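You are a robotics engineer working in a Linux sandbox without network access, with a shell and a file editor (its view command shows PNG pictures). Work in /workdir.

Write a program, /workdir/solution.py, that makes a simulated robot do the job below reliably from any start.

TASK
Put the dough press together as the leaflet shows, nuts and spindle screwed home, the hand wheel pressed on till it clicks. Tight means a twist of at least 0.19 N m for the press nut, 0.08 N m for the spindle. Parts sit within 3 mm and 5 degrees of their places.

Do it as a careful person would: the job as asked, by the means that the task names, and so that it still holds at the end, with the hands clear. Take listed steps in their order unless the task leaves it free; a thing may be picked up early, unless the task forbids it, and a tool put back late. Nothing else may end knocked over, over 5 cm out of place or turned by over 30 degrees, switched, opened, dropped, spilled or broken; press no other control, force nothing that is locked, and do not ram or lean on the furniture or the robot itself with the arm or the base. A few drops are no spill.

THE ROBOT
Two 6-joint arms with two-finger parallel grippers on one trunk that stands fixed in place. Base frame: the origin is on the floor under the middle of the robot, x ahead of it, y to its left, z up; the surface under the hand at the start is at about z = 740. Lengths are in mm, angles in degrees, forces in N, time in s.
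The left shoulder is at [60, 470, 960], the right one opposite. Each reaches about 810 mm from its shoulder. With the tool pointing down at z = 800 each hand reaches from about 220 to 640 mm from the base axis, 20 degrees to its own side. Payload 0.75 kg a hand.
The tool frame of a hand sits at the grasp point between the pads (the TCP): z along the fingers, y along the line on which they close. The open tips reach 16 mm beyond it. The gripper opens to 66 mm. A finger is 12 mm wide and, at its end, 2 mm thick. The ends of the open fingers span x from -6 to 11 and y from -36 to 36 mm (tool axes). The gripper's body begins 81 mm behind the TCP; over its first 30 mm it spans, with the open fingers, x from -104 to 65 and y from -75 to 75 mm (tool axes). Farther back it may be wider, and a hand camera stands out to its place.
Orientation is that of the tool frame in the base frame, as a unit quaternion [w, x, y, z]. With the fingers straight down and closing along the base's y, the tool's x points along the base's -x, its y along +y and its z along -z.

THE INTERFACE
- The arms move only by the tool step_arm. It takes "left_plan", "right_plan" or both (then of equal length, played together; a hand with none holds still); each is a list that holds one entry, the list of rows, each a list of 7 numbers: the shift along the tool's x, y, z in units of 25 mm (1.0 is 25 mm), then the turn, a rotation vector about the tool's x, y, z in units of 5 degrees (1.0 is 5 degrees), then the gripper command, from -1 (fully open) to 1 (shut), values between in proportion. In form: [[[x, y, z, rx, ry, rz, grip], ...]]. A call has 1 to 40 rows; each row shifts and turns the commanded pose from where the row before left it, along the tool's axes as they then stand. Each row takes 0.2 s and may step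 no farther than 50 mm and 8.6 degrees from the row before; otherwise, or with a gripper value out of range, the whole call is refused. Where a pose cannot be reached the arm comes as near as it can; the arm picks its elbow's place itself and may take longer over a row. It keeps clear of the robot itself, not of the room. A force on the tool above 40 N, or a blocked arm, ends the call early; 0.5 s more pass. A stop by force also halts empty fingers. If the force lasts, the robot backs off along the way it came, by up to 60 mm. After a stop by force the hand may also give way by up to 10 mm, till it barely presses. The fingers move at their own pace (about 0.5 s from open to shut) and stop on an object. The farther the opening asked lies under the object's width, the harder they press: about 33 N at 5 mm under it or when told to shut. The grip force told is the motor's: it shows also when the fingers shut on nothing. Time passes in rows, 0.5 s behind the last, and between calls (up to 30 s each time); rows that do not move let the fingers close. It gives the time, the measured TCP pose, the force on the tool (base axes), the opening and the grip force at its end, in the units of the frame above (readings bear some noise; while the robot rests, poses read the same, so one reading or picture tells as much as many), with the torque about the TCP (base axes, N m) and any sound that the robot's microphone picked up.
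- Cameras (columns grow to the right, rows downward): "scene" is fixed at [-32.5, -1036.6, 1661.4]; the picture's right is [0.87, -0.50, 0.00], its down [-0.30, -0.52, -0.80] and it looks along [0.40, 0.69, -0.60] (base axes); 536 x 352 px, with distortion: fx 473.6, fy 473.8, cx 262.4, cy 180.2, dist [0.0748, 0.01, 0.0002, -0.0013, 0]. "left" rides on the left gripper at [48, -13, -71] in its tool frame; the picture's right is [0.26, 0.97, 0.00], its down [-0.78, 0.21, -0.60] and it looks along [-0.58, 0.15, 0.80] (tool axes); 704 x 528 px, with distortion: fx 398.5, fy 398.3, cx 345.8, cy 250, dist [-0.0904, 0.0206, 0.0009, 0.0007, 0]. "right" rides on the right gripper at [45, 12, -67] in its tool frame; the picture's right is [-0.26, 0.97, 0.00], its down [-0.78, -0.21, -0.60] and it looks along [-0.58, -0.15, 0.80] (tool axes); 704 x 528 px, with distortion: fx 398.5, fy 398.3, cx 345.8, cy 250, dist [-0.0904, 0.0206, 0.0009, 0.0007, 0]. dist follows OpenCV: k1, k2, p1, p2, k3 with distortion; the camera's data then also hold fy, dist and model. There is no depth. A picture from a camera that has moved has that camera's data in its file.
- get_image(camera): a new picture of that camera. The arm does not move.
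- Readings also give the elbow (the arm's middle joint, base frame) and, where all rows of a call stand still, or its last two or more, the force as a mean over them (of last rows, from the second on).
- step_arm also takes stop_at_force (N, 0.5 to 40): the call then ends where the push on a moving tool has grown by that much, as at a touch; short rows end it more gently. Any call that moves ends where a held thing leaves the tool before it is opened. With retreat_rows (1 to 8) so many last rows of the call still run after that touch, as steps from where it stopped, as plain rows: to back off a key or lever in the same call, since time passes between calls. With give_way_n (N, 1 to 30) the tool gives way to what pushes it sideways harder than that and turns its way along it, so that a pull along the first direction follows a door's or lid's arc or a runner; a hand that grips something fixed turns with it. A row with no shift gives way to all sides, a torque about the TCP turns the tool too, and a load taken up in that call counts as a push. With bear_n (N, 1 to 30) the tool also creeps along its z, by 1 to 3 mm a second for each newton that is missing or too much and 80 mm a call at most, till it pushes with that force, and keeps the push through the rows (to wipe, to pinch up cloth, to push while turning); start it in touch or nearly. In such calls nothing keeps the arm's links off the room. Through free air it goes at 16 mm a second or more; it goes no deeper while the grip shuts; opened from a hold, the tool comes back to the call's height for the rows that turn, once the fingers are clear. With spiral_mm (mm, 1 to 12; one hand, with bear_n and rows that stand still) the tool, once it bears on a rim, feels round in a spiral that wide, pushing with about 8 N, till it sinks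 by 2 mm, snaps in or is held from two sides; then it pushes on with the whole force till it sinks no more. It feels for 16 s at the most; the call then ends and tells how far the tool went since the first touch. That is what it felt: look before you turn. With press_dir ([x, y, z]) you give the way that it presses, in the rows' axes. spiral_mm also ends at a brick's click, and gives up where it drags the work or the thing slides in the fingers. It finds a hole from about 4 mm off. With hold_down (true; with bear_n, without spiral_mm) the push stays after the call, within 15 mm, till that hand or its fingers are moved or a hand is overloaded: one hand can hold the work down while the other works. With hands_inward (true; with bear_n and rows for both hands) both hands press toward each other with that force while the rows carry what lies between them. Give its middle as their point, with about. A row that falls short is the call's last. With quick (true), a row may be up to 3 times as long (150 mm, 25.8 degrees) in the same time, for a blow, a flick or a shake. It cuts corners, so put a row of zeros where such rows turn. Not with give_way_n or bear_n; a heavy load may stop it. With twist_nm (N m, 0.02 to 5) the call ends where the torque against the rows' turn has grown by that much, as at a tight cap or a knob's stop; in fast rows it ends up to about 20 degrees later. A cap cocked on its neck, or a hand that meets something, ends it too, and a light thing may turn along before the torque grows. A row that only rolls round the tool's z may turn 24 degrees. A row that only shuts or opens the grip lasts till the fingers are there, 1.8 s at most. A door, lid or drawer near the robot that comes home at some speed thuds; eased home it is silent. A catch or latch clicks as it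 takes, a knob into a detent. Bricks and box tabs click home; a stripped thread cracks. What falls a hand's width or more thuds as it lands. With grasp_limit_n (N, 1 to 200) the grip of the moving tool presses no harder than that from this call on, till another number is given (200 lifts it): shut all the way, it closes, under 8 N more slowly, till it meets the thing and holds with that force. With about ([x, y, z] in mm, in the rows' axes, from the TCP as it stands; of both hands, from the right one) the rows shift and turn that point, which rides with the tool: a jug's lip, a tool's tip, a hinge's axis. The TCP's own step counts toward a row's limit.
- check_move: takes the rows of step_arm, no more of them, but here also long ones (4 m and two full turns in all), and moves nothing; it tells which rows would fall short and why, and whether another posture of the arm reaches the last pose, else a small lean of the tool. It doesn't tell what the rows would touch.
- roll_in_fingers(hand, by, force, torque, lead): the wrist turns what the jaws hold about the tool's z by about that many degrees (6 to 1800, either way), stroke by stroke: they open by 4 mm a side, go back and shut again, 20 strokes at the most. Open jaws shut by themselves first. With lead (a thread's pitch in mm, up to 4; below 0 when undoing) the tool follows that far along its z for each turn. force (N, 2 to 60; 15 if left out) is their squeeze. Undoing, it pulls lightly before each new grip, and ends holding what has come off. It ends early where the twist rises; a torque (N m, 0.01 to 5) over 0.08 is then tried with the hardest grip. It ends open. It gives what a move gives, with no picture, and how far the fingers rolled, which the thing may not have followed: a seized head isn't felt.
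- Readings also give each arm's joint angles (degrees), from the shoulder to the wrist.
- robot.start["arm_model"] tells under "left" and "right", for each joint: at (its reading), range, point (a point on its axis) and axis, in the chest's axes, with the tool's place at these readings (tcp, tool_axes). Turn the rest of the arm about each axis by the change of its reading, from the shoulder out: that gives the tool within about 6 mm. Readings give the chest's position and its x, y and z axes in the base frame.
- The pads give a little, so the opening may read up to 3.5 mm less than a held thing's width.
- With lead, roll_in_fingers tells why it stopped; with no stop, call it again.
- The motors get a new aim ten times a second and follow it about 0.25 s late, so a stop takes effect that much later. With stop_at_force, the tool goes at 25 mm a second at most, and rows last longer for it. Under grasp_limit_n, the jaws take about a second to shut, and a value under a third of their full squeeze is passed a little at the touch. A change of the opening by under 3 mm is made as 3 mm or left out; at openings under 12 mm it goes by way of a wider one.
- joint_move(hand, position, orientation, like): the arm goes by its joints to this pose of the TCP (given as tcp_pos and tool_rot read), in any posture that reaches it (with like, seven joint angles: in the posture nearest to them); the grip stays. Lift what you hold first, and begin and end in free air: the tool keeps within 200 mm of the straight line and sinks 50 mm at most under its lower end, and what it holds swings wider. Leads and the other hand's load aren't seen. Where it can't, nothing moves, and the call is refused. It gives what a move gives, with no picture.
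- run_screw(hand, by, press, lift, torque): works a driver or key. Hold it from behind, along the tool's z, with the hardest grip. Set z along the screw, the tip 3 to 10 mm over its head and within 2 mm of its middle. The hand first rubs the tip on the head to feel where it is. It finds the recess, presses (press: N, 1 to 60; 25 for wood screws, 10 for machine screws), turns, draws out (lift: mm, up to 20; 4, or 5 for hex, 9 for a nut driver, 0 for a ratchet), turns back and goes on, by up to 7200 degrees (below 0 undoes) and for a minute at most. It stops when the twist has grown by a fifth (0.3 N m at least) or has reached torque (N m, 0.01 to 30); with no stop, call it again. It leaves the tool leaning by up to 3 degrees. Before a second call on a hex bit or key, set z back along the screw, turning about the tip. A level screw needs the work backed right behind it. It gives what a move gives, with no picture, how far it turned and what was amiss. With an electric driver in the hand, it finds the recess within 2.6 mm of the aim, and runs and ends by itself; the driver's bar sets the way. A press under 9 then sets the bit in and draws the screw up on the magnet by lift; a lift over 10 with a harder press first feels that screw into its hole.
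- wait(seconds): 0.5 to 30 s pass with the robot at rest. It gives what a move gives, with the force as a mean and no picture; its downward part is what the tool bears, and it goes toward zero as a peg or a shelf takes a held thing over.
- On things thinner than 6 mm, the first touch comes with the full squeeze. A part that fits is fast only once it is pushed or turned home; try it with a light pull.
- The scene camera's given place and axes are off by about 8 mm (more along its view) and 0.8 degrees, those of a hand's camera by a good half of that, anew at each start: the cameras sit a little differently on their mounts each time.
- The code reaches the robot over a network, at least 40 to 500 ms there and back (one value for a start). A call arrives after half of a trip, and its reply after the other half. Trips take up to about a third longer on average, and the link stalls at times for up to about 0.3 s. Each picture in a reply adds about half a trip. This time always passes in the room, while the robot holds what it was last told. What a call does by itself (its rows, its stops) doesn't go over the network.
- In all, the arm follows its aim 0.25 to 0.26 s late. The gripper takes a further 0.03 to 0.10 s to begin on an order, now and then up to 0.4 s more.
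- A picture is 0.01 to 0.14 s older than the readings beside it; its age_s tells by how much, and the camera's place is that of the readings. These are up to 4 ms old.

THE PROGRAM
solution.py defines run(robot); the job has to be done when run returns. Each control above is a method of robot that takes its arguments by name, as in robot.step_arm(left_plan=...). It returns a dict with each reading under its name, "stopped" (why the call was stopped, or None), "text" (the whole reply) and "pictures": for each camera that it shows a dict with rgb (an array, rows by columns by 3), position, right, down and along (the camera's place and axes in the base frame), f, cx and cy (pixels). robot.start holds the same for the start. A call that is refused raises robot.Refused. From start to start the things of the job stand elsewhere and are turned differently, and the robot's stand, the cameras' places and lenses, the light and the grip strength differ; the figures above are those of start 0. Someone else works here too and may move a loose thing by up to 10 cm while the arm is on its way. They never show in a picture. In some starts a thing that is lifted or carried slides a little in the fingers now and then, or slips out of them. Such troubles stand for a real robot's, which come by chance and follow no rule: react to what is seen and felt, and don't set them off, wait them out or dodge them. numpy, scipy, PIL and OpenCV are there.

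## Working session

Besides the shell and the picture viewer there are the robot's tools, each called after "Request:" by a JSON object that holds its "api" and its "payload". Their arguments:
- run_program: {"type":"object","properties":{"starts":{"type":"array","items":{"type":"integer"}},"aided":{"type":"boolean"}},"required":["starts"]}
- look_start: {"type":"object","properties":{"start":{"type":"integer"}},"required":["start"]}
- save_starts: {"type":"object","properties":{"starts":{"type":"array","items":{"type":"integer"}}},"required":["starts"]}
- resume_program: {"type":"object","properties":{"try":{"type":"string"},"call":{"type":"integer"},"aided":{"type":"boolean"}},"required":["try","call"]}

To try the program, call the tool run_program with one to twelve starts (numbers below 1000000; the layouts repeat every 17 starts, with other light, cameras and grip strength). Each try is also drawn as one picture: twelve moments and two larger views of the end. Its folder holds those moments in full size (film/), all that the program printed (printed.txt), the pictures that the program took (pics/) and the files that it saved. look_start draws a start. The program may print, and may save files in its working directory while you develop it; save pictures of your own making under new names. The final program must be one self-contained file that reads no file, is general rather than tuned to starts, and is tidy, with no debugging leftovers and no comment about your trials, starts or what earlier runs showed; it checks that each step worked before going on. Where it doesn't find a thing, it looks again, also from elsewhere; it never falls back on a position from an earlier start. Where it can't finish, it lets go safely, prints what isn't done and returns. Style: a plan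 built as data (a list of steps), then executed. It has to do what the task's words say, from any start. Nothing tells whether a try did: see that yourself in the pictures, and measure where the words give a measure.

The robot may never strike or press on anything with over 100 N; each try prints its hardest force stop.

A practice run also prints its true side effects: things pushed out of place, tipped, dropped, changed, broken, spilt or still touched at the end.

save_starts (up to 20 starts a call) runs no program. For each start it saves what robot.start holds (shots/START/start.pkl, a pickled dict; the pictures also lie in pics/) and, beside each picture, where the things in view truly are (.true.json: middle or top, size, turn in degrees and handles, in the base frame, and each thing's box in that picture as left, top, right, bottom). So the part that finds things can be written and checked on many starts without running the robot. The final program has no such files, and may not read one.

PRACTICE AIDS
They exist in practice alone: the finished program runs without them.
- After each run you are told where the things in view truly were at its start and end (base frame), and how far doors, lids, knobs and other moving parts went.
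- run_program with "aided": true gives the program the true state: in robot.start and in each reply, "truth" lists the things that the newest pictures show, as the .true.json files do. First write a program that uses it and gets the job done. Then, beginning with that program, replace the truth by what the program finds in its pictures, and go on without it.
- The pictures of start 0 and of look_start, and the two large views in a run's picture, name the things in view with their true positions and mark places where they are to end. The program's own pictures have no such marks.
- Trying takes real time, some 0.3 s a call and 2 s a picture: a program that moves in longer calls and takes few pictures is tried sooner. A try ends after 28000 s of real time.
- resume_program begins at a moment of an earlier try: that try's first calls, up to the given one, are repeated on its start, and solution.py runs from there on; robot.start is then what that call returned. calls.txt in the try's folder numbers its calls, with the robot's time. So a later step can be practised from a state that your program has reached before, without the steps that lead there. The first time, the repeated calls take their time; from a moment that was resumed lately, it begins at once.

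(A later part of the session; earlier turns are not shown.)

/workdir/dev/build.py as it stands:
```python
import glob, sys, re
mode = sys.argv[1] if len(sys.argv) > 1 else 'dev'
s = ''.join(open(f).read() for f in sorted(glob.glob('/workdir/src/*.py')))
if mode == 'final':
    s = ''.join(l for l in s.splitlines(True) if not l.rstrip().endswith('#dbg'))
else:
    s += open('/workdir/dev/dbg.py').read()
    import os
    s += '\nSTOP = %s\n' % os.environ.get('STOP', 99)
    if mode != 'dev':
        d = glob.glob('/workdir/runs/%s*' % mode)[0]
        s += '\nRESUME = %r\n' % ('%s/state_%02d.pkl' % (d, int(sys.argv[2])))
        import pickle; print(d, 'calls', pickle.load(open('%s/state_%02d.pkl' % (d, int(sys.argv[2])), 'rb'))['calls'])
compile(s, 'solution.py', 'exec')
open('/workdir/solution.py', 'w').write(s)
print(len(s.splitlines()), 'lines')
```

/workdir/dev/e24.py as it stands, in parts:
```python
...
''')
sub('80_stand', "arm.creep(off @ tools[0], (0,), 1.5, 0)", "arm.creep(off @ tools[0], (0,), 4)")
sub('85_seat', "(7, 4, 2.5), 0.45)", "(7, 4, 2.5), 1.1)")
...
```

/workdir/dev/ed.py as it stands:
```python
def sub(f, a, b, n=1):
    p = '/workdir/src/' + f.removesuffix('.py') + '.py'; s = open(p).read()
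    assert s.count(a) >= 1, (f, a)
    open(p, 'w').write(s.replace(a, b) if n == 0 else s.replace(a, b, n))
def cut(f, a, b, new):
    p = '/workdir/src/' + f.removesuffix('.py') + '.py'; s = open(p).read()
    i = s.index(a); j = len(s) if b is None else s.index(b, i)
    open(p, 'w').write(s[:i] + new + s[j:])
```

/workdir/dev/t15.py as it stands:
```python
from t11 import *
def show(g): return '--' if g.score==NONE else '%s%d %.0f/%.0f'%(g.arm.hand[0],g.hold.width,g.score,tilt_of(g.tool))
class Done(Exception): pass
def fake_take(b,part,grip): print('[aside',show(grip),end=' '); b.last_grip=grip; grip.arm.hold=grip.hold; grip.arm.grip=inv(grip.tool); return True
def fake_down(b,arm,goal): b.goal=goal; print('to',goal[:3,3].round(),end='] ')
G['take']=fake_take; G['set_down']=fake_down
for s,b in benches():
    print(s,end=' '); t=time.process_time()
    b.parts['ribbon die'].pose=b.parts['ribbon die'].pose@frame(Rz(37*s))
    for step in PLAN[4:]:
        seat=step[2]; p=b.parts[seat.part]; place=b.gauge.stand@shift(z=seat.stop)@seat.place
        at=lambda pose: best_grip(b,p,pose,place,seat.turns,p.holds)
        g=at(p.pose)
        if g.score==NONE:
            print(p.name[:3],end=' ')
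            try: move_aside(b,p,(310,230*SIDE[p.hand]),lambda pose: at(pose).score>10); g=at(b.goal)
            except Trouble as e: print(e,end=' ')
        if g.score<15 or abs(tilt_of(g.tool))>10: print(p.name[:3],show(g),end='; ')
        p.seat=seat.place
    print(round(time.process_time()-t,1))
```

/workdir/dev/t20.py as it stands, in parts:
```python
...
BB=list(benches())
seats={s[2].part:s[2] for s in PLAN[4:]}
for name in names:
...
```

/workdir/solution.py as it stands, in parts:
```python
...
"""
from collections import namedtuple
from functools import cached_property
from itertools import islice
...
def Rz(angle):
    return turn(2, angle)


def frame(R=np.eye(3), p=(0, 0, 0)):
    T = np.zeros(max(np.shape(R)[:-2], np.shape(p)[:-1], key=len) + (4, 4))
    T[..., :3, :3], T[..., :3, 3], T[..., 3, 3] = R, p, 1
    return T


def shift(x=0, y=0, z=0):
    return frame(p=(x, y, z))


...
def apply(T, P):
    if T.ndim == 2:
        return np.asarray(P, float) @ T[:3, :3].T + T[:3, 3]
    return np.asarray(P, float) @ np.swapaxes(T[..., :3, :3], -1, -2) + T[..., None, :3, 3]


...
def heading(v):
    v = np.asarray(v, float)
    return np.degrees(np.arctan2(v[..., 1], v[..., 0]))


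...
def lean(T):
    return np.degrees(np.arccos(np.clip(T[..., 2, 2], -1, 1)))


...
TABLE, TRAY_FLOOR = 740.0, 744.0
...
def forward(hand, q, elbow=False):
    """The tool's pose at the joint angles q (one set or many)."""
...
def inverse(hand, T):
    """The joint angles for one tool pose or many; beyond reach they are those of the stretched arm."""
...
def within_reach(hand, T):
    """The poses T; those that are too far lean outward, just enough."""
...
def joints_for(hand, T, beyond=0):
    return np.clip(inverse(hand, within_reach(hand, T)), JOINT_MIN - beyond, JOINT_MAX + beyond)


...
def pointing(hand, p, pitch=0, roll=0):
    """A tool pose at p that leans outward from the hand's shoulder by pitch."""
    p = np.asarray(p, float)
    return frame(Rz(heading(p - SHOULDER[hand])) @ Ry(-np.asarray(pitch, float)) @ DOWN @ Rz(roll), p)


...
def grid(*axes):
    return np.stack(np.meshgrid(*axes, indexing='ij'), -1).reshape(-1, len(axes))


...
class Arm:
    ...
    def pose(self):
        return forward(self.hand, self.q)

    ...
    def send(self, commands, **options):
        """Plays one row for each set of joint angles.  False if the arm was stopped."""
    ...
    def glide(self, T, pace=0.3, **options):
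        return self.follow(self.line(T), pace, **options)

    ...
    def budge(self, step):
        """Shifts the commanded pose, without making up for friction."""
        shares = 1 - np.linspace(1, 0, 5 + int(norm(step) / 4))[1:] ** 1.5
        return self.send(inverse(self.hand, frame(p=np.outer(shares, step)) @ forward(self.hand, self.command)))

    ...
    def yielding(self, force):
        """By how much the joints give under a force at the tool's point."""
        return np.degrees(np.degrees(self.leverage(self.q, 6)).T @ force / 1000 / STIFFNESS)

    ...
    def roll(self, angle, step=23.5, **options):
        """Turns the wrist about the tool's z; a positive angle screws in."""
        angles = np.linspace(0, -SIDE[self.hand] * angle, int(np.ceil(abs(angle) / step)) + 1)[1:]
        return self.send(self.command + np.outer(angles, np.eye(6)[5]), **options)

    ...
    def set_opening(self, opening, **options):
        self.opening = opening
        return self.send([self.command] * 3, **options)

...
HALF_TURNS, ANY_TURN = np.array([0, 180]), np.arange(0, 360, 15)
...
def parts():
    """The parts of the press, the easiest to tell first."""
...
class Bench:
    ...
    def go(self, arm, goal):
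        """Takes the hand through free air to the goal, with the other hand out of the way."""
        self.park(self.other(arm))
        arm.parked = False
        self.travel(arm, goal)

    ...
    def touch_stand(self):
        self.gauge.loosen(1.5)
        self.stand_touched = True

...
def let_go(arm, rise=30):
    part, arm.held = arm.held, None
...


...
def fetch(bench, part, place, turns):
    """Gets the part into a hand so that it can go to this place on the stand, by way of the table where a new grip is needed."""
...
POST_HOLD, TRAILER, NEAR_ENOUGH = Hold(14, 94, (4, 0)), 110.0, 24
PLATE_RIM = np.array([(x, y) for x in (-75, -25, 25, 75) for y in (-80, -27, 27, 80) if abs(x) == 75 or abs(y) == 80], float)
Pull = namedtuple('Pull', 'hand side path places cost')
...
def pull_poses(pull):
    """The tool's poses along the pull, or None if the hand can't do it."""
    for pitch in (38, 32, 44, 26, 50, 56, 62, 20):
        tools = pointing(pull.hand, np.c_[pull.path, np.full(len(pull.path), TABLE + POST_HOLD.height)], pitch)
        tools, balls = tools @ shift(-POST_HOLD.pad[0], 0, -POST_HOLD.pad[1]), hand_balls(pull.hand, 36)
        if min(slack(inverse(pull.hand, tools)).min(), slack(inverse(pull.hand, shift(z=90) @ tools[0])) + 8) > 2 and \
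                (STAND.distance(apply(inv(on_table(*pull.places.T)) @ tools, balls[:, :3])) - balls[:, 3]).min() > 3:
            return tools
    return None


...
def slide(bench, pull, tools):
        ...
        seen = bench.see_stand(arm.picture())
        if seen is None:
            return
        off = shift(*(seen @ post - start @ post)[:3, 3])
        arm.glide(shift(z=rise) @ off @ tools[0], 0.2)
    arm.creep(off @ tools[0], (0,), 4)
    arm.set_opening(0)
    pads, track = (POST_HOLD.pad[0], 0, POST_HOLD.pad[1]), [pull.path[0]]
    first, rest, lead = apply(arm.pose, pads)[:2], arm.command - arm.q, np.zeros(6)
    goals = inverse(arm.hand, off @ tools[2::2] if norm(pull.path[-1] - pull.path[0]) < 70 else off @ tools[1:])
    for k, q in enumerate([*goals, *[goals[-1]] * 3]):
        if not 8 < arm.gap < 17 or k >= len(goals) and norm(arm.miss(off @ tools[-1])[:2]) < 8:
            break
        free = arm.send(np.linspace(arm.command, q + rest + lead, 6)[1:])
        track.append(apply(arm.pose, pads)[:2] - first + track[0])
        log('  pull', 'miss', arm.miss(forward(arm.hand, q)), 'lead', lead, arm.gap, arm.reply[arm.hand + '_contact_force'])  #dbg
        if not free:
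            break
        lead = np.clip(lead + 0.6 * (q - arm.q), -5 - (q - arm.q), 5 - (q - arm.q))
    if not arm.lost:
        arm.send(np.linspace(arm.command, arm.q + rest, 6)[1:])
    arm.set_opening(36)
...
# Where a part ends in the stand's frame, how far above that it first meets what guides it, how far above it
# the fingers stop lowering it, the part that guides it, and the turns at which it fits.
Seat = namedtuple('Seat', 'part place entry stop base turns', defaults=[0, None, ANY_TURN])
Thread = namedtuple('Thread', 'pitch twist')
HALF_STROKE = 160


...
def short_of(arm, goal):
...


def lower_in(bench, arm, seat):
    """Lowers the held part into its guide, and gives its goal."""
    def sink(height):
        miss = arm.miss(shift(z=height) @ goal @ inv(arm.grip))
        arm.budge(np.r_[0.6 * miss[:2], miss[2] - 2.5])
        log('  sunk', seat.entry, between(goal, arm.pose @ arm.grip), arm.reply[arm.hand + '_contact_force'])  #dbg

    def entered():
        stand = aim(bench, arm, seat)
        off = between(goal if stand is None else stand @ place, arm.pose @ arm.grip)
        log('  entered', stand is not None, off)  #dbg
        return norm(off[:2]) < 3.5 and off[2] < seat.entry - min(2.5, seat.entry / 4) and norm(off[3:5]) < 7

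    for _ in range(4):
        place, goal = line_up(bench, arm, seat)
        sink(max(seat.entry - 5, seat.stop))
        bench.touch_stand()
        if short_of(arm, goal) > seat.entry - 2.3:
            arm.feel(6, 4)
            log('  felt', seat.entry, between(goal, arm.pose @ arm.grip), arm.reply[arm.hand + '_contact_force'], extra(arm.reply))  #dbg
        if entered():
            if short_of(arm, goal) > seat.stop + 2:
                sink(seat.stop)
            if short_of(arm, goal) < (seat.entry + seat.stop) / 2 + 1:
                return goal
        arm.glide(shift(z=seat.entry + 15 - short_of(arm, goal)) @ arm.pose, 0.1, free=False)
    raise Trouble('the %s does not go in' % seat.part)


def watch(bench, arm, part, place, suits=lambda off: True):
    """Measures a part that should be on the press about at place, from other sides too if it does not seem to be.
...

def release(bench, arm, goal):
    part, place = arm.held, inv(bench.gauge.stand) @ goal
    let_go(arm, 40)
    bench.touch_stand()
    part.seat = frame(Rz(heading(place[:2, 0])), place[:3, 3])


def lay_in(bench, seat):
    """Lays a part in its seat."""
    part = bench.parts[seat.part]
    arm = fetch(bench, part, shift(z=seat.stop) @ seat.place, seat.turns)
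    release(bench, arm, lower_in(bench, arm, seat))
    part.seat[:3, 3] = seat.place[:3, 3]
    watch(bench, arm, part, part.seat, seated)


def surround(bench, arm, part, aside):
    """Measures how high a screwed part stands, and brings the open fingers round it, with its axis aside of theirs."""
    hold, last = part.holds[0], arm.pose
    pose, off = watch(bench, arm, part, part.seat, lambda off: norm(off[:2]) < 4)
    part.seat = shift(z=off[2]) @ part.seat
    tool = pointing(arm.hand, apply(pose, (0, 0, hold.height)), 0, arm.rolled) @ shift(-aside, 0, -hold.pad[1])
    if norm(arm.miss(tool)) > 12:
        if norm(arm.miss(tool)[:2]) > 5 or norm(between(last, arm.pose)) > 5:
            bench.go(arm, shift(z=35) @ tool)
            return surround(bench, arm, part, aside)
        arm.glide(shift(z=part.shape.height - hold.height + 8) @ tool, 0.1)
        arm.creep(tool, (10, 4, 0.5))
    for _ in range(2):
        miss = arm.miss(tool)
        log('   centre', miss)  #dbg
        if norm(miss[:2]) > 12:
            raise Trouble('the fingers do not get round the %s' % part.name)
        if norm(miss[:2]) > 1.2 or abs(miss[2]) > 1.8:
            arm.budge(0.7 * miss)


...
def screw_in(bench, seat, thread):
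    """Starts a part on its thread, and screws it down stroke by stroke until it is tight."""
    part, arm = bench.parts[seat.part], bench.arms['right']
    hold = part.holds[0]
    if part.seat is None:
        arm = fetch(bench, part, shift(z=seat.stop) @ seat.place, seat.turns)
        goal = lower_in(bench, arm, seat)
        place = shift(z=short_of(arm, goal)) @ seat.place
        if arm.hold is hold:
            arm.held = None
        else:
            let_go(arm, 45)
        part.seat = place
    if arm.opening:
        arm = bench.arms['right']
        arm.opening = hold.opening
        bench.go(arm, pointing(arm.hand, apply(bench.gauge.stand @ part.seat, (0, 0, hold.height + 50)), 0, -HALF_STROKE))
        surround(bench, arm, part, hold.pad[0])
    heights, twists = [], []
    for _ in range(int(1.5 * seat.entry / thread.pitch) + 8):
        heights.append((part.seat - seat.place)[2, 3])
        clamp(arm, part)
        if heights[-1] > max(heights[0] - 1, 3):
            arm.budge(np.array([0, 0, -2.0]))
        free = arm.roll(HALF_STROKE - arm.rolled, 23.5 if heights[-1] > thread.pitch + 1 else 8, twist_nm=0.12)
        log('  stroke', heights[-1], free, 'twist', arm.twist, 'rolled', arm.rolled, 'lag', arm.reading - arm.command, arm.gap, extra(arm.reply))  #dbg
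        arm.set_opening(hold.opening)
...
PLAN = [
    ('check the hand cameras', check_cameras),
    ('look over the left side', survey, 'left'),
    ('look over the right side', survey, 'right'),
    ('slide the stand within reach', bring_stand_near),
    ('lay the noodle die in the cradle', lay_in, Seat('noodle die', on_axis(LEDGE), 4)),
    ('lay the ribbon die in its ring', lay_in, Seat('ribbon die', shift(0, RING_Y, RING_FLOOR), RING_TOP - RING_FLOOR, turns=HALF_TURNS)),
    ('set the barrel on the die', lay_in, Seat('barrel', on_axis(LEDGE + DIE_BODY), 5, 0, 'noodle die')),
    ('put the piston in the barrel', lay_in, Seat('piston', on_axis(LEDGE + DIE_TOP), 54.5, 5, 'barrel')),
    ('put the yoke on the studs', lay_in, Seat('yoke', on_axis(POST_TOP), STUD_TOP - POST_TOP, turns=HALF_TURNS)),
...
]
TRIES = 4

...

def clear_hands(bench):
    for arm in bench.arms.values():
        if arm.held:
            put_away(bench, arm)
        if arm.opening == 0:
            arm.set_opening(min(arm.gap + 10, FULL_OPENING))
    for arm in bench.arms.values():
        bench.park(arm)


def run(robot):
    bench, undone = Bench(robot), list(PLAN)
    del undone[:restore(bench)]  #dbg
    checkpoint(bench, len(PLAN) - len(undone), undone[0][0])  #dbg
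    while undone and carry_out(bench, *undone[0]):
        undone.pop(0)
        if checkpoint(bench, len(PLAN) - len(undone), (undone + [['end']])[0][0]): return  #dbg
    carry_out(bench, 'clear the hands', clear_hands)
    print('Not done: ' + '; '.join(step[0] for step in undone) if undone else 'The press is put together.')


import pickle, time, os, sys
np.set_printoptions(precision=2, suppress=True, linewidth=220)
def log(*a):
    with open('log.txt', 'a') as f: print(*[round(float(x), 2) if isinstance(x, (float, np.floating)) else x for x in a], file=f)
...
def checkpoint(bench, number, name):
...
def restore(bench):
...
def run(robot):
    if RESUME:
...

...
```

```bash
cd /workdir/dev; cat > e26.py <<'E'
from ed import *
sub('40_arm', "return self.send(inverse(self.hand, frame(p=np.outer(shares, step)) @ forward(self.hand, self.command)))",
    "return self.send(joints_for(self.hand, frame(p=np.outer(shares, step)) @ forward(self.hand, self.command), 5))")
sub('85_seat', '''# the fingers stop lowering it, the part that guides it, and the turns at which it fits.
Seat = namedtuple('Seat', 'part place entry stop base turns', defaults=[0, None, ANY_TURN])''',
'''# the fingers stop lowering it, the part that guides it, the turns at which it fits, and whether it may be
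# rubbed about to find its way in.
Seat = namedtuple('Seat', 'part place entry stop base turns rub', defaults=[0, None, ANY_TURN, True])''')
sub('85_seat', "if short_of(arm, goal) > seat.entry - 2.3:", "if seat.rub and short_of(arm, goal) > seat.entry - 2.3:")
cut('85_seat', "def release(", "def surround(", '''def release(bench, arm, seat, goal, height=0):
    """Lets go of a part that is to stay at this height over its place."""
    part = arm.held
    let_go(arm, 45)
    bench.touch_stand()
    part.seat = shift(z=height) @ seat.place @ frame(Rz(heading(goal[:2, 0]) - bench.gauge.state[26]))


def lay_in(bench, seat):
    """Lays a part in its seat."""
    part = bench.parts[seat.part]
    arm = fetch(bench, part, shift(z=seat.stop) @ seat.place, seat.turns)
    release(bench, arm, seat, lower_in(bench, arm, seat))
    watch(bench, arm, part, part.seat, seated)


def review(bench):
    """Looks whether the parts that lie open on the press are still in place; those that are not count as loose again."""
    arm = min(bench.arms.values(), key=lambda one: one.parked)
    for name, cover in COVERED_BY.items():
        part = bench.parts[name]
        if part.seat is not None and bench.parts[cover].seat is None:
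            with suppress(Trouble):
                watch(bench, arm, part, part.seat, seated)


''')
sub('85_seat', "HALF_STROKE = 160", "HALF_STROKE = 160\nCOVERED_BY = {'noodle die': 'barrel', 'ribbon die': 'first nut', 'barrel': 'yoke', 'piston': 'yoke', 'yoke': 'first nut'}")
sub('10_math', "from collections import namedtuple\n", "from collections import Counter, namedtuple\nfrom contextlib import suppress\n")
sub('85_seat', "tool = pointing(arm.hand, apply(pose, (0, 0, hold.height)), 0, arm.rolled) @ shift(-aside, 0, -hold.pad[1])",
    "tool = within_reach(arm.hand, pointing(arm.hand, apply(pose, (0, 0, hold.height)), 0, arm.rolled)) @ shift(-aside, 0, -hold.pad[1])")
cut('85_seat', "    part, arm = bench.parts[seat.part], bench.arms['right']\n    hold = part.holds[0]", "    heights, twists = [], []", '''    part = bench.parts[seat.part]
    if part.seat is None:
        arm = fetch(bench, part, shift(z=seat.stop) @ seat.place, seat.turns)
        goal = lower_in(bench, arm, seat)
        release(bench, arm, seat, goal, short_of(arm, goal))
    arm, hold = bench.arms['right'], part.holds[0]
    arm.opening = hold.opening
    bench.go(arm, pointing(arm.hand, apply(bench.gauge.stand @ part.seat, (0, 0, hold.height + 45)), 0, -HALF_STROKE))
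    surround(bench, arm, part, hold.pad[0])
''')
sub('85_seat', '''        bench.touch_stand()
        arm.roll(-HALF_STROKE - arm.rolled)
''', '''        bench.touch_stand()
        sag = TABLE + seat.place[2, 3] + hold.height + hold.pad[1] - arm.pose[2, 3]
        if sag > 2.5:
            arm.glide(shift(z=sag + 1) @ arm.pose, 0.1, free=False)
        arm.roll(-HALF_STROKE - arm.rolled)
''')
sub('85_seat', "release(bench, arm, goal)\n    else:", "release(bench, arm, seat, goal)\n    else:")
sub('90_plan', "54.5, 5, 'barrel')", "54.5, 5, 'barrel', rub=False)")
sub('90_plan', "    ('lay the noodle die", "    ('look over the right side again', survey, 'right'),\n    ('look over the left side again', survey, 'left'),\n    ('lay the noodle die")
cut('90_plan', "TRIES = 4", "def clear_hands", '''TRIES = 5


def attempt(bench, name, action, *arguments):
    try:
        action(bench, *arguments)
        return True
    except (Trouble, bench.robot.Refused, np.linalg.LinAlgError) as trouble:
        print('Trying to %s: %s' % (name, trouble))
        log('TROUBLE', trouble)  #dbg
        return False


def undone(bench, done):
    """The steps that are still to do, or to do again since their part has come off."""
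    def come_off(step):
        return any(isinstance(seat, Seat) and bench.parts[seat.part].seat is None for seat in step)

    done -= {step[0] for step in PLAN if come_off(step)}
    return [step for step in PLAN if step[0] not in done]


''')
cut('90_plan', "def run(robot):", None, '''def run(robot):
    bench, done, failures = Bench(robot), set(), Counter()
    done |= {step[0] for step in PLAN[:restore(bench)]}  #dbg
    while (steps := undone(bench, done)) and failures[steps[0][0]] < TRIES:
        if not failures[steps[0][0]] and checkpoint(bench, PLAN.index(steps[0]), steps[0][0]): return  #dbg
        if attempt(bench, *steps[0]):
            done.add(steps[0][0])
        else:
            failures[steps[0][0]] += 1
            attempt(bench, 'look the press over', review)
    checkpoint(bench, len(PLAN), 'end')  #dbg
    any(attempt(bench, 'clear the hands', clear_hands) for _ in range(TRIES))
    print('Not done: ' + '; '.join(step[0] for step in steps) if steps else 'The press is put together.')
''')
sub('90_plan', "PLAN.index(steps[0])", "[s[0] for s in PLAN].index(steps[0][0])")
# experiment hooks for the slide
sub('80_stand', '''    for pitch in (38, 32, 44, 26, 50, 56, 62, 20):
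        tools = pointing(pull.hand, np.c_[pull.path, np.full(len(pull.path), TABLE + POST_HOLD.height)], pitch)
''', '''    for skew, pitch in grid(SKEWS, (38, 32, 44, 26, 50, 56, 62, 20)):
        tools = pointing(pull.hand, np.c_[pull.path, np.full(len(pull.path), TABLE + POST_HOLD.height)], pitch)
        tools[:, :3, :3] = Rz(skew) @ tools[:, :3, :3]
''')
sub('80_stand', "PLATE_RIM = ", "SKEWS, LIFT = (0,), 0\nPLATE_RIM = ")
sub('80_stand', "arm.command - arm.q, np.zeros(6)", "arm.command - arm.q, np.zeros(6)\n    log('  slide', 'pitch', 180 - lean(tools[0]), 'q', arm.q, arm.reply[arm.hand + '_gripper_force'])  #dbg")
sub('80_stand', "q + rest + lead, 6)", "q + rest + lead + arm.yielding((0, 0, LIFT)), 6)")
E
python e26.py; sed -i 's/PLAN\[4:\]/PLAN[6:]/g' t11.py t15.py t20.py; cd ..; STOP=4 python dev/build.py; python dev/smoke.py | cut -c1-200; cat >> solution.py <<'E'

START = int(os.getcwd().split('start')[-1])
SKEWS, LIFT = {12: ((0,), 0), 29: ((35, -35, 20, -20, 0), 0), 46: ((0,), 10), 63: ((35, -35, 20, -20, 0), 7)}[START]
_slide, _n = slide, [0]
def slide(bench, pull, tools):
    _n[0] += 1
    if _n[0] > 5: raise SystemExit
    bench.arms[pull.hand].set_opening(36, grasp_limit_n=26)
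    _slide(bench, pull, tools)
def clear_way(bench, places): pass
E
python --version
```

```text
2095 lines
unused: ['os', 'sys']
unused methods: []
Trying to check the hand cameras: the left camera does not show the fingers
Not done: check the hand cameras; look over the left side; look over the right side; slide the stand within reach; look over the right side again; look over the left side again; lay the noodle die in 
Python 3.13.15
```

```bash
cd /workdir && ls && wc -l src/* && tail -30 solution.py && cat src/80_stand.py
```

```text
dev
pics
runs
shots
solution.py
src
src_e20
src_e23
start0
   167 src/10_math.py
   236 src/20_shapes.py
   194 src/30_view.py
   205 src/40_arm.py
   116 src/50_gauge.py
   117 src/55_things.py
   230 src/60_bench.py
    51 src/65_grips.py
    66 src/70_setup.py
   157 src/75_carry.py
   159 src/80_stand.py
   251 src/85_seat.py
    74 src/90_plan.py
  2023 total
    for t in bench.things: vars(t).update(d['things'][t.name])
    for h, a in bench.arms.items(): vars(a).update(d['arms'][h])
    CALLS[0] = d['calls'] + 3; bench.stand_touched = d.get('touched', True)
    return d['number']
def compare(bench, arm, stand):
    tr = TRUTH.get('now') or []
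    st = [t for t in tr if t['name'] == 'press stand']
    if not st: return
    S = frame(Rz(st[0]['yaw']), (*st[0]['centre'][:2], TABLE))
    S = min([S @ frame(Rz(k)) for k in (0, 90, 180, 270)], key=lambda s: abs(wrap(heading(s[:2, 0]) - heading(stand[:2, 0]))))
    near = [(t['name'], apply(inv(S), t['centre']).round(1).tolist()) for t in tr if 'centre' in t and t is not st[0] and norm(apply(inv(S), t['centre'])[:2]) < 90]
    log('  truth', near, 'believed held', apply(inv(stand) @ arm.pose @ arm.grip, (0, 0, arm.held.shape.height / 2)) if arm.held else None, 'stand', st[0]['centre'], st[0]['yaw'])
plain_run = run
def run(robot):
    if RESUME:
        robot.start.update({k: v for k, v in robot.wait(seconds=0.5).items() if k != 'pictures'})
        robot.start['pictures'] = {h: robot.get_image(camera=h)['pictures'][h] for h in SIDE}
    plain_run(robot)

STOP = 4

START = int(os.getcwd().split('start')[-1])
SKEWS, LIFT = {12: ((0,), 0), 29: ((35, -35, 20, -20, 0), 0), 46: ((0,), 10), 63: ((35, -35, 20, -20, 0), 7)}[START]
_slide, _n = slide, [0]
def slide(bench, pull, tools):
    _n[0] += 1
    if _n[0] > 5: raise SystemExit
    bench.arms[pull.hand].set_opening(36, grasp_limit_n=26)
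    _slide(bench, pull, tools)
def clear_way(bench, places): pass


# ---------------------------------------------------------------- sliding the stand within reach

POST_HOLD, TRAILER, NEAR_ENOUGH = Hold(14, 94, (4, 0)), 110.0, 24
SKEWS, LIFT = (0,), 0
PLATE_RIM = np.array([(x, y) for x in (-75, -25, 25, 75) for y in (-80, -27, 27, 80) if abs(x) == 75 or abs(y) == 80], float)
Pull = namedtuple('Pull', 'hand side path places cost')


def flat(places, points):
    """Where points of the stand lie when it is at the places (x, y, yaw)."""
    spun = np.exp(1j * np.radians(places[..., 2:])) * (np.asarray(points, float) @ (1, 1j))
    return np.stack([spun.real, spun.imag], -1) + places[..., None, :2]


def shortfall(places):
    """By how much the hands miss the comfortable reach to the seats when the stand is at the places."""
    P = flat(places, [(0, POST_Y), (0, RING_Y), (POST_X, POST_Y), (-POST_X, POST_Y)])
    left, right = (norm(P - SHOULDER[hand][:2], axis=-1) for hand in SIDE)
    return (np.maximum(left[..., 0] - 558, 0) + 0.15 * np.maximum(left[..., 1] - 540, 0)
            + 2 * np.maximum(right[..., 2:].max(-1) - 545, 0))


def trail(place, side, paths):
    """The stand's places while one post follows each of the paths; it swings round like a trailer."""
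    post, yaw, places = np.array([side * POST_X, POST_Y]), np.full(len(paths), place[2]), []
    for k in range(paths.shape[1]):
        step = paths[:, k] - paths[:, max(k - 1, 0)]
        yaw = yaw + np.degrees(norm(step, axis=1) * np.sin(np.radians(yaw + heading((0, 5) - post) - heading(step))) / TRAILER)
        places.append(np.c_[paths[:, k] - flat(np.c_[0 * step, yaw], [post])[:, 0], yaw])
    return np.stack(places, 1)


def plate_distance(places, points):
    """How near the points come to the plate while it goes through the places."""
    d = (np.asarray(points, float) @ (1, 1j) - places[..., :1] - 1j * places[..., 1:2]) * np.exp(-1j * np.radians(places[..., 2:]))
    return combine(abs(d.real) - 75, abs(d.imag) - 80).min(-2)


def pulls(bench, place):
    """The pulls that can begin with the stand at this place.  An arm is strong only toward its shoulder."""
    loose = [part.middle[:2] for part in bench.parts.values() if part.pose is not None and part.seat is None]
    options, (aside, length) = [], grid((-26, -14, 0, 14, 26), (20, 40, 60, 80, 105, 130, 160)).T
    for hand in SIDE:
        for side in (-1, 1):
            start, other = flat(place, [(side * POST_X, POST_Y), (-side * POST_X, POST_Y)])
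            inward = SHOULDER[hand][:2] - start
            if norm(inward) > 780 or abs(wrap(heading(inward) - heading(other - start))) < 52:
                continue
            paths = start + np.linspace(0, 1, 9)[:, None] * (Rz(heading(inward) + aside)[:, :2, 0] * length[:, None])[:, None]
            places = trail(place, side, paths)
            rim = flat(places, PLATE_RIM)
            room = rim[..., 0].min((1, 2)) - ROBOT_FRONT - 8
            for tray in (tray for tray in bench.trays if tray.pose is not None):
                inside = (rim - tray.pose[:2, 3]) @ tray.pose[:2, :2]
                gaps = combine(abs(inside[..., 0]) - 140, abs(inside[..., 1]) - 125).min(2)
                corners = plate_distance(places, apply(tray.pose, grid((-137, 137), (-122, 122), [0]))[:, :2]).min(1)
                room = np.minimum(room, np.minimum(gaps.min(1), corners) + max(0, 8 - gaps[0, 0]))
            cost = 14 + 2 * np.maximum(8 - room, 0) + (aside / 8) ** 2 + 0.02 * length
            if loose:
                cost += 12 * (plate_distance(places, loose) < 35).sum(1)
            options += [Pull(hand, side, *one) for one in zip(paths, places, cost)]
    return options


def pull_poses(pull):
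    """The tool's poses along the pull, or None if the hand can't do it."""
    for skew, pitch in grid(SKEWS, (38, 32, 44, 26, 50, 56, 62, 20)):
        tools = pointing(pull.hand, np.c_[pull.path, np.full(len(pull.path), TABLE + POST_HOLD.height)], pitch)
        tools[:, :3, :3] = Rz(skew) @ tools[:, :3, :3]
        tools, balls = tools @ shift(-POST_HOLD.pad[0], 0, -POST_HOLD.pad[1]), hand_balls(pull.hand, 36)
        if min(slack(inverse(pull.hand, tools)).min(), slack(inverse(pull.hand, shift(z=90) @ tools[0])) + 8) > 2 and \
                (STAND.distance(apply(inv(on_table(*pull.places.T)) @ tools, balls[:, :3])) - balls[:, 3]).min() > 3:
            return tools
    return None


def plan_slide(bench):
    """The first pull of the best series of pulls, and the tool's poses for it."""
    def worth(series):
        short = shortfall(series[-1].places[-1])
        return sum(pull.cost for pull in series) + short + 14 * (short > NEAR_ENOUGH - 8)

    beam, done = [[]], []
    for _ in range(5):
        longer = [series + [pull] for series in beam
                  for pull in pulls(bench, series[-1].places[-1] if series else bench.gauge.state[24:])]
        beam = list(islice((series for series in sorted(longer, key=worth) if pull_poses(series[-1]) is not None), 16))
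        done += beam
    if not done:
        raise Trouble('no hand can slide the stand')
    best = min(done, key=worth)
    log(' slide plan', worth(best), [(p.hand[0], p.side, (p.path[-1] - p.path[0]).round().tolist(), p.places[-1].round().tolist()) for p in best], shortfall(best[-1].places[-1]))  #dbg
    return best, pull_poses(best[0])


def slide(bench, pull, tools):
    """Takes the stand by a post and leads that post through the tool's poses."""
    arm, post, start = bench.arms[pull.hand], shift(pull.side * POST_X, POST_Y), bench.gauge.stand
    arm.opening = 36
    bench.go(arm, shift(z=90) @ tools[0])
    for rise in (40, 0):
        seen = bench.see_stand(arm.picture())
        if seen is None:
            return
        off = shift(*(seen @ post - start @ post)[:3, 3])
        arm.glide(shift(z=rise) @ off @ tools[0], 0.2)
    arm.creep(off @ tools[0], (0,), 4)
    arm.set_opening(0)
    pads, track = (POST_HOLD.pad[0], 0, POST_HOLD.pad[1]), [pull.path[0]]
    first, rest, lead = apply(arm.pose, pads)[:2], arm.command - arm.q, np.zeros(6)
    log('  slide', 'pitch', 180 - lean(tools[0]), 'q', arm.q, arm.reply[arm.hand + '_gripper_force'])  #dbg
    goals = inverse(arm.hand, off @ tools[2::2] if norm(pull.path[-1] - pull.path[0]) < 70 else off @ tools[1:])
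    for k, q in enumerate([*goals, *[goals[-1]] * 3]):
        if not 8 < arm.gap < 17 or k >= len(goals) and norm(arm.miss(off @ tools[-1])[:2]) < 8:
            break
        free = arm.send(np.linspace(arm.command, q + rest + lead + arm.yielding((0, 0, LIFT)), 6)[1:])
        track.append(apply(arm.pose, pads)[:2] - first + track[0])
        log('  pull', 'miss', arm.miss(forward(arm.hand, q)), 'lead', lead, arm.gap, arm.reply[arm.hand + '_contact_force'])  #dbg
        if not free:
            break
        lead = np.clip(lead + 0.6 * (q - arm.q), -5 - (q - arm.q), 5 - (q - arm.q))
    if not arm.lost:
        arm.send(np.linspace(arm.command, arm.q + rest, 6)[1:])
    arm.set_opening(36)
    arm.glide(shift(z=95) @ arm.pose, 0.25, free=False)
    fine = np.vstack([*[np.linspace(a, b, 4, endpoint=False) for a, b in zip(track, track[1:])], track[-1]])
    bench.gauge.move_stand(trail(pull.places[0], pull.side, fine[None])[0, -1], 15)
    log('  predicted', bench.gauge.state[24:])  #dbg


def clear_way(bench, places):
    """Moves the parts aside that lie on the table where the stand is to pass."""
    def swept(spots, room):
        return plate_distance(places, spots) < room

    for part in bench.parts.values():
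        for _ in range(5):
            if part.seat is None and part.pose is None:
                bench.look_for(part)
            if part.seat is None and bench.off_trays(part.middle[None, :2])[0] > -10 and \
                    swept([part.middle[:2]], part.shape.radius + 22)[0]:
                move_aside(bench, part, (300, 300 * SIDE[part.hand]), avoid=swept)


def bring_stand_near(bench):
    """Slides the stand to where both hands reach all its seats from above."""
    for count in range(12):
        log(' stand', bench.gauge.state[24:], shortfall(bench.gauge.state[24:]))  #dbg
        if shortfall(bench.gauge.state[24:]) < NEAR_ENOUGH + max(0, 3 * (count - 4)):
            return
        series, tools = plan_slide(bench)
        clear_way(bench, np.vstack([pull.places for pull in series]))
        slide(bench, series[0], tools)
        arm = bench.arms[series[0].hand]
        find_stand(bench, arm, 50)
        bench.see_stand(bench.look(arm, apply(bench.gauge.stand, (0, 0, 50)), *STAND_VIEWS[1]))
    raise Trouble('the stand is not within reach')
```

Request:
{"api": "run_program", "payload": {"starts": [12,29,46,63], "aided": true}}

```text
start 12: the program ran to its end; ended at 281 s after 151 calls; force stops 2, the hardest at 40 N; side effects: none; picture: runs/020_start12/film.png
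truly, at the start (base frame, mm): press stand middle [609.0, 112.0, 823.0], turned -96.0 degrees; ribbon die middle [449.0, 393.0, 752.0], turned 172.0 degrees; noodle die middle [585.0, 300.0, 752.0], turned 177.0 degrees; press barrel middle [554.0, 448.0, 773.0], turned 167.0 degrees; piston middle [673.0, 284.0, 776.0], turned -169.0 degrees; yoke middle [632.0, -254.0, 754.0], turned -81.0 degrees; press nut middle [441.0, -41.0, 747.0], turned 54.0 degrees; press nut middle [325.0, -39.0, 747.0], turned -30.0 degrees; spindle middle [425.0, -281.0, 754.0], turned -76.0 degrees; hand wheel middle [551.0, -195.0, 752.0], turned -101.0 degrees; yoke tray middle [544.0, -215.0, 752.0], turned -87.0 degrees; barrel tray middle [561.0, 375.0, 747.0], turned -87.0 degrees
truly, at the end (base frame, mm): press stand middle [560.0, 126.0, 823.0], turned -122.0 degrees; ribbon die middle [449.0, 393.0, 752.0], turned 172.0 degrees; noodle die middle [585.0, 300.0, 752.0], turned 177.0 degrees; press barrel middle [554.0, 448.0, 773.0], turned 167.0 degrees; piston middle [673.0, 284.0, 776.0], turned -169.0 degrees; yoke middle [632.0, -254.0, 754.0], turned -81.0 degrees; press nut middle [441.0, -41.0, 747.0], turned 54.0 degrees; press nut middle [325.0, -39.0, 747.0], turned -30.0 degrees; spindle middle [425.0, -281.0, 754.0], turned -76.0 degrees; hand wheel middle [551.0, -195.0, 752.0], turned -101.0 degrees; barrel tray middle [561.0, 375.0, 747.0], turned -87.0 degrees; orange dish cloth middle [285.0, -621.0, 752.0], its own corners [[243.0, -602.0, 741.0], [205.0, -644.0, 740.0], [378.0, -719.0, 741.0], [359.0, -544.0, 741.0]], 46% lying open; blue tea towel middle [540.0, -527.0, 761.0], its own corners [[530.0, -472.0, 741.0], [611.0, -621.0, 741.0], [559.0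, -617.0, 757.0], [444.0, -417.0, 741.0]], 23% lying open; press leaflet middle [830.0, 90.0, 873.0], turned -90.0 degrees; yoke tray middle [544.0, -215.0, 752.0], turned -87.0 degrees

start 29: the program ran to its end; ended at 295 s after 160 calls; force stops 0; side effects: none; picture: runs/020_start29/film.png
truly, at the start (base frame, mm): press stand middle [609.0, 112.0, 823.0], turned -96.0 degrees; ribbon die middle [448.0, 393.0, 752.0], turned 172.0 degrees; noodle die middle [585.0, 300.0, 752.0], turned 177.0 degrees; press barrel middle [553.0, 448.0, 773.0], turned 167.0 degrees; piston middle [673.0, 285.0, 776.0], turned -169.0 degrees; yoke middle [632.0, -254.0, 754.0], turned -81.0 degrees; press nut middle [441.0, -41.0, 747.0], turned 54.0 degrees; press nut middle [325.0, -39.0, 747.0], turned -30.0 degrees; spindle middle [425.0, -281.0, 754.0], turned -76.0 degrees; hand wheel middle [551.0, -195.0, 752.0], turned -101.0 degrees; yoke tray middle [544.0, -214.0, 752.0], turned -87.0 degrees
truly, at the end (base frame, mm): press stand middle [491.0, 135.0, 823.0], turned -169.0 degrees; ribbon die middle [449.0, 395.0, 752.0], turned 172.0 degrees; noodle die middle [585.0, 301.0, 752.0], turned 177.0 degrees; press barrel middle [554.0, 450.0, 773.0], turned 167.0 degrees; piston middle [673.0, 286.0, 776.0], turned -169.0 degrees; yoke middle [632.0, -254.0, 754.0], turned -81.0 degrees; press nut middle [441.0, -41.0, 747.0], turned 54.0 degrees; press nut middle [325.0, -39.0, 747.0], turned -30.0 degrees; spindle middle [425.0, -281.0, 754.0], turned -76.0 degrees; hand wheel middle [551.0, -195.0, 752.0], turned -101.0 degrees; barrel tray middle [561.0, 377.0, 747.0], turned -87.0 degrees; orange dish cloth middle [285.0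, -621.0, 752.0], its own corners [[243.0, -602.0, 741.0], [206.0, -644.0, 740.0], [379.0, -719.0, 741.0], [359.0, -544.0, 741.0]], 46% lying open; blue tea towel middle [540.0, -526.0, 761.0], its own corners [[530.0, -472.0, 741.0], [611.0, -621.0, 741.0], [559.0, -616.0, 757.0], [444.0, -417.0, 741.0]], 23% lying open; yoke tray middle [544.0, -214.0, 752.0], turned -87.0 degrees; press leaflet middle [830.0, 90.0, 873.0], turned -90.0 degrees

start 46: the program ran to its end; ended at 254 s after 145 calls; force stops 5, the hardest at 40 N; side effects: none; picture: runs/020_start46/film.png
truly, at the start (base frame, mm): press stand middle [609.0, 112.0, 823.0], turned -96.0 degrees; ribbon die middle [448.0, 393.0, 752.0], turned 172.0 degrees; noodle die middle [585.0, 300.0, 752.0], turned 177.0 degrees; press barrel middle [553.0, 448.0, 773.0], turned 167.0 degrees; piston middle [673.0, 285.0, 776.0], turned -169.0 degrees; yoke middle [632.0, -254.0, 754.0], turned -81.0 degrees; press nut middle [441.0, -41.0, 747.0], turned 54.0 degrees; press nut middle [325.0, -39.0, 747.0], turned -30.0 degrees; spindle middle [425.0, -281.0, 754.0], turned -76.0 degrees; hand wheel middle [551.0, -195.0, 752.0], turned -101.0 degrees; yoke tray middle [544.0, -214.0, 752.0], turned -87.0 degrees
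truly, at the end (base frame, mm): press stand middle [607.0, 112.0, 823.0], turned -97.0 degrees; ribbon die middle [448.0, 393.0, 752.0], turned 172.0 degrees; noodle die middle [585.0, 300.0, 752.0], turned 177.0 degrees; press barrel middle [553.0, 448.0, 773.0], turned 167.0 degrees; yoke middle [632.0, -254.0, 754.0], turned -81.0 degrees; press nut middle [441.0, -41.0, 747.0], turned 54.0 degrees; press nut middle [325.0, -39.0, 747.0], turned -30.0 degrees; spindle middle [425.0, -281.0, 754.0], turned -76.0 degrees; hand wheel middle [551.0, -195.0, 752.0], turned -101.0 degrees; barrel tray middle [561.0, 376.0, 747.0], turned -87.0 degrees; press leaflet middle [830.0, 90.0, 873.0], turned -90.0 degrees; orange dish cloth middle [285.0, -621.0, 752.0], its own corners [[243.0, -602.0, 741.0], [206.0, -644.0, 740.0], [379.0, -719.0, 741.0], [359.0, -544.0, 741.0]], 46% lying open; blue tea towel middle [540.0, -526.0, 761.0], its own corners [[530.0, -472.0, 741.0], [611.0, -621.0, 741.0], [559.0, -616.0, 757.0], [444.0, -417.0, 741.0]], 23% lying open; yoke tray middle [544.0, -214.0, 752.0], turned -87.0 degrees

start 63: the program ran to its end; ended at 271 s after 141 calls; force stops 5, the hardest at 40 N; side effects: none; picture: runs/020_start63/film.png
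truly, at the start (base frame, mm): press stand middle [609.0, 112.0, 823.0], turned -96.0 degrees; ribbon die middle [449.0, 393.0, 752.0], turned 172.0 degrees; noodle die middle [585.0, 300.0, 752.0], turned 177.0 degrees; press barrel middle [554.0, 448.0, 773.0], turned 167.0 degrees; piston middle [673.0, 284.0, 776.0], turned -169.0 degrees; yoke middle [632.0, -254.0, 754.0], turned -81.0 degrees; press nut middle [441.0, -41.0, 747.0], turned 54.0 degrees; press nut middle [325.0, -39.0, 747.0], turned -30.0 degrees; spindle middle [425.0, -281.0, 754.0], turned -76.0 degrees; hand wheel middle [551.0, -195.0, 752.0], turned -101.0 degrees; barrel tray middle [561.0, 375.0, 747.0], turned -87.0 degrees; yoke tray middle [544.0, -215.0, 752.0], turned -87.0 degrees; teal t-shirt middle [516.0, 645.0, 775.0], its own corners (two of the hem, then the upper outer ends) [[582.0, 641.0, 741.0], [524.0, 640.0, 741.0], [482.0, 739.0, 741.0], [571.0, 567.0, 746.0]], the middle of its top edge [429.0, 646.0, 748.0], 19% lying open; press leaflet middle [830.0, 90.0, 873.0], turned -90.0 degrees
truly, at the end (base frame, mm): press stand middle [594.0, 116.0, 823.0], turned -104.0 degrees; ribbon die middle [449.0, 393.0, 752.0], turned 172.0 degrees; noodle die middle [585.0, 300.0, 752.0], turned 177.0 degrees; press barrel middle [554.0, 448.0, 773.0], turned 167.0 degrees; piston middle [673.0, 284.0, 776.0], turned -169.0 degrees; yoke middle [632.0, -254.0, 754.0], turned -81.0 degrees; press nut middle [441.0, -41.0, 747.0], turned 54.0 degrees; press nut middle [325.0, -39.0, 747.0], turned -30.0 degrees; spindle middle [425.0, -281.0, 754.0], turned -76.0 degrees; hand wheel middle [551.0, -195.0, 752.0], turned -101.0 degrees; barrel tray middle [561.0, 375.0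, 747.0], turned -87.0 degrees; orange dish cloth middle [285.0, -621.0, 752.0], its own corners [[243.0, -602.0, 741.0], [205.0, -644.0, 740.0], [378.0, -719.0, 741.0], [359.0, -544.0, 741.0]], 46% lying open; press leaflet middle [830.0, 90.0, 873.0], turned -90.0 degrees; blue tea towel middle [540.0, -527.0, 761.0], its own corners [[530.0, -472.0, 741.0], [611.0, -621.0, 741.0], [559.0, -617.0, 757.0], [444.0, -417.0, 741.0]], 23% lying open; yoke tray middle [544.0, -215.0, 752.0], turned -87.0 degrees
```

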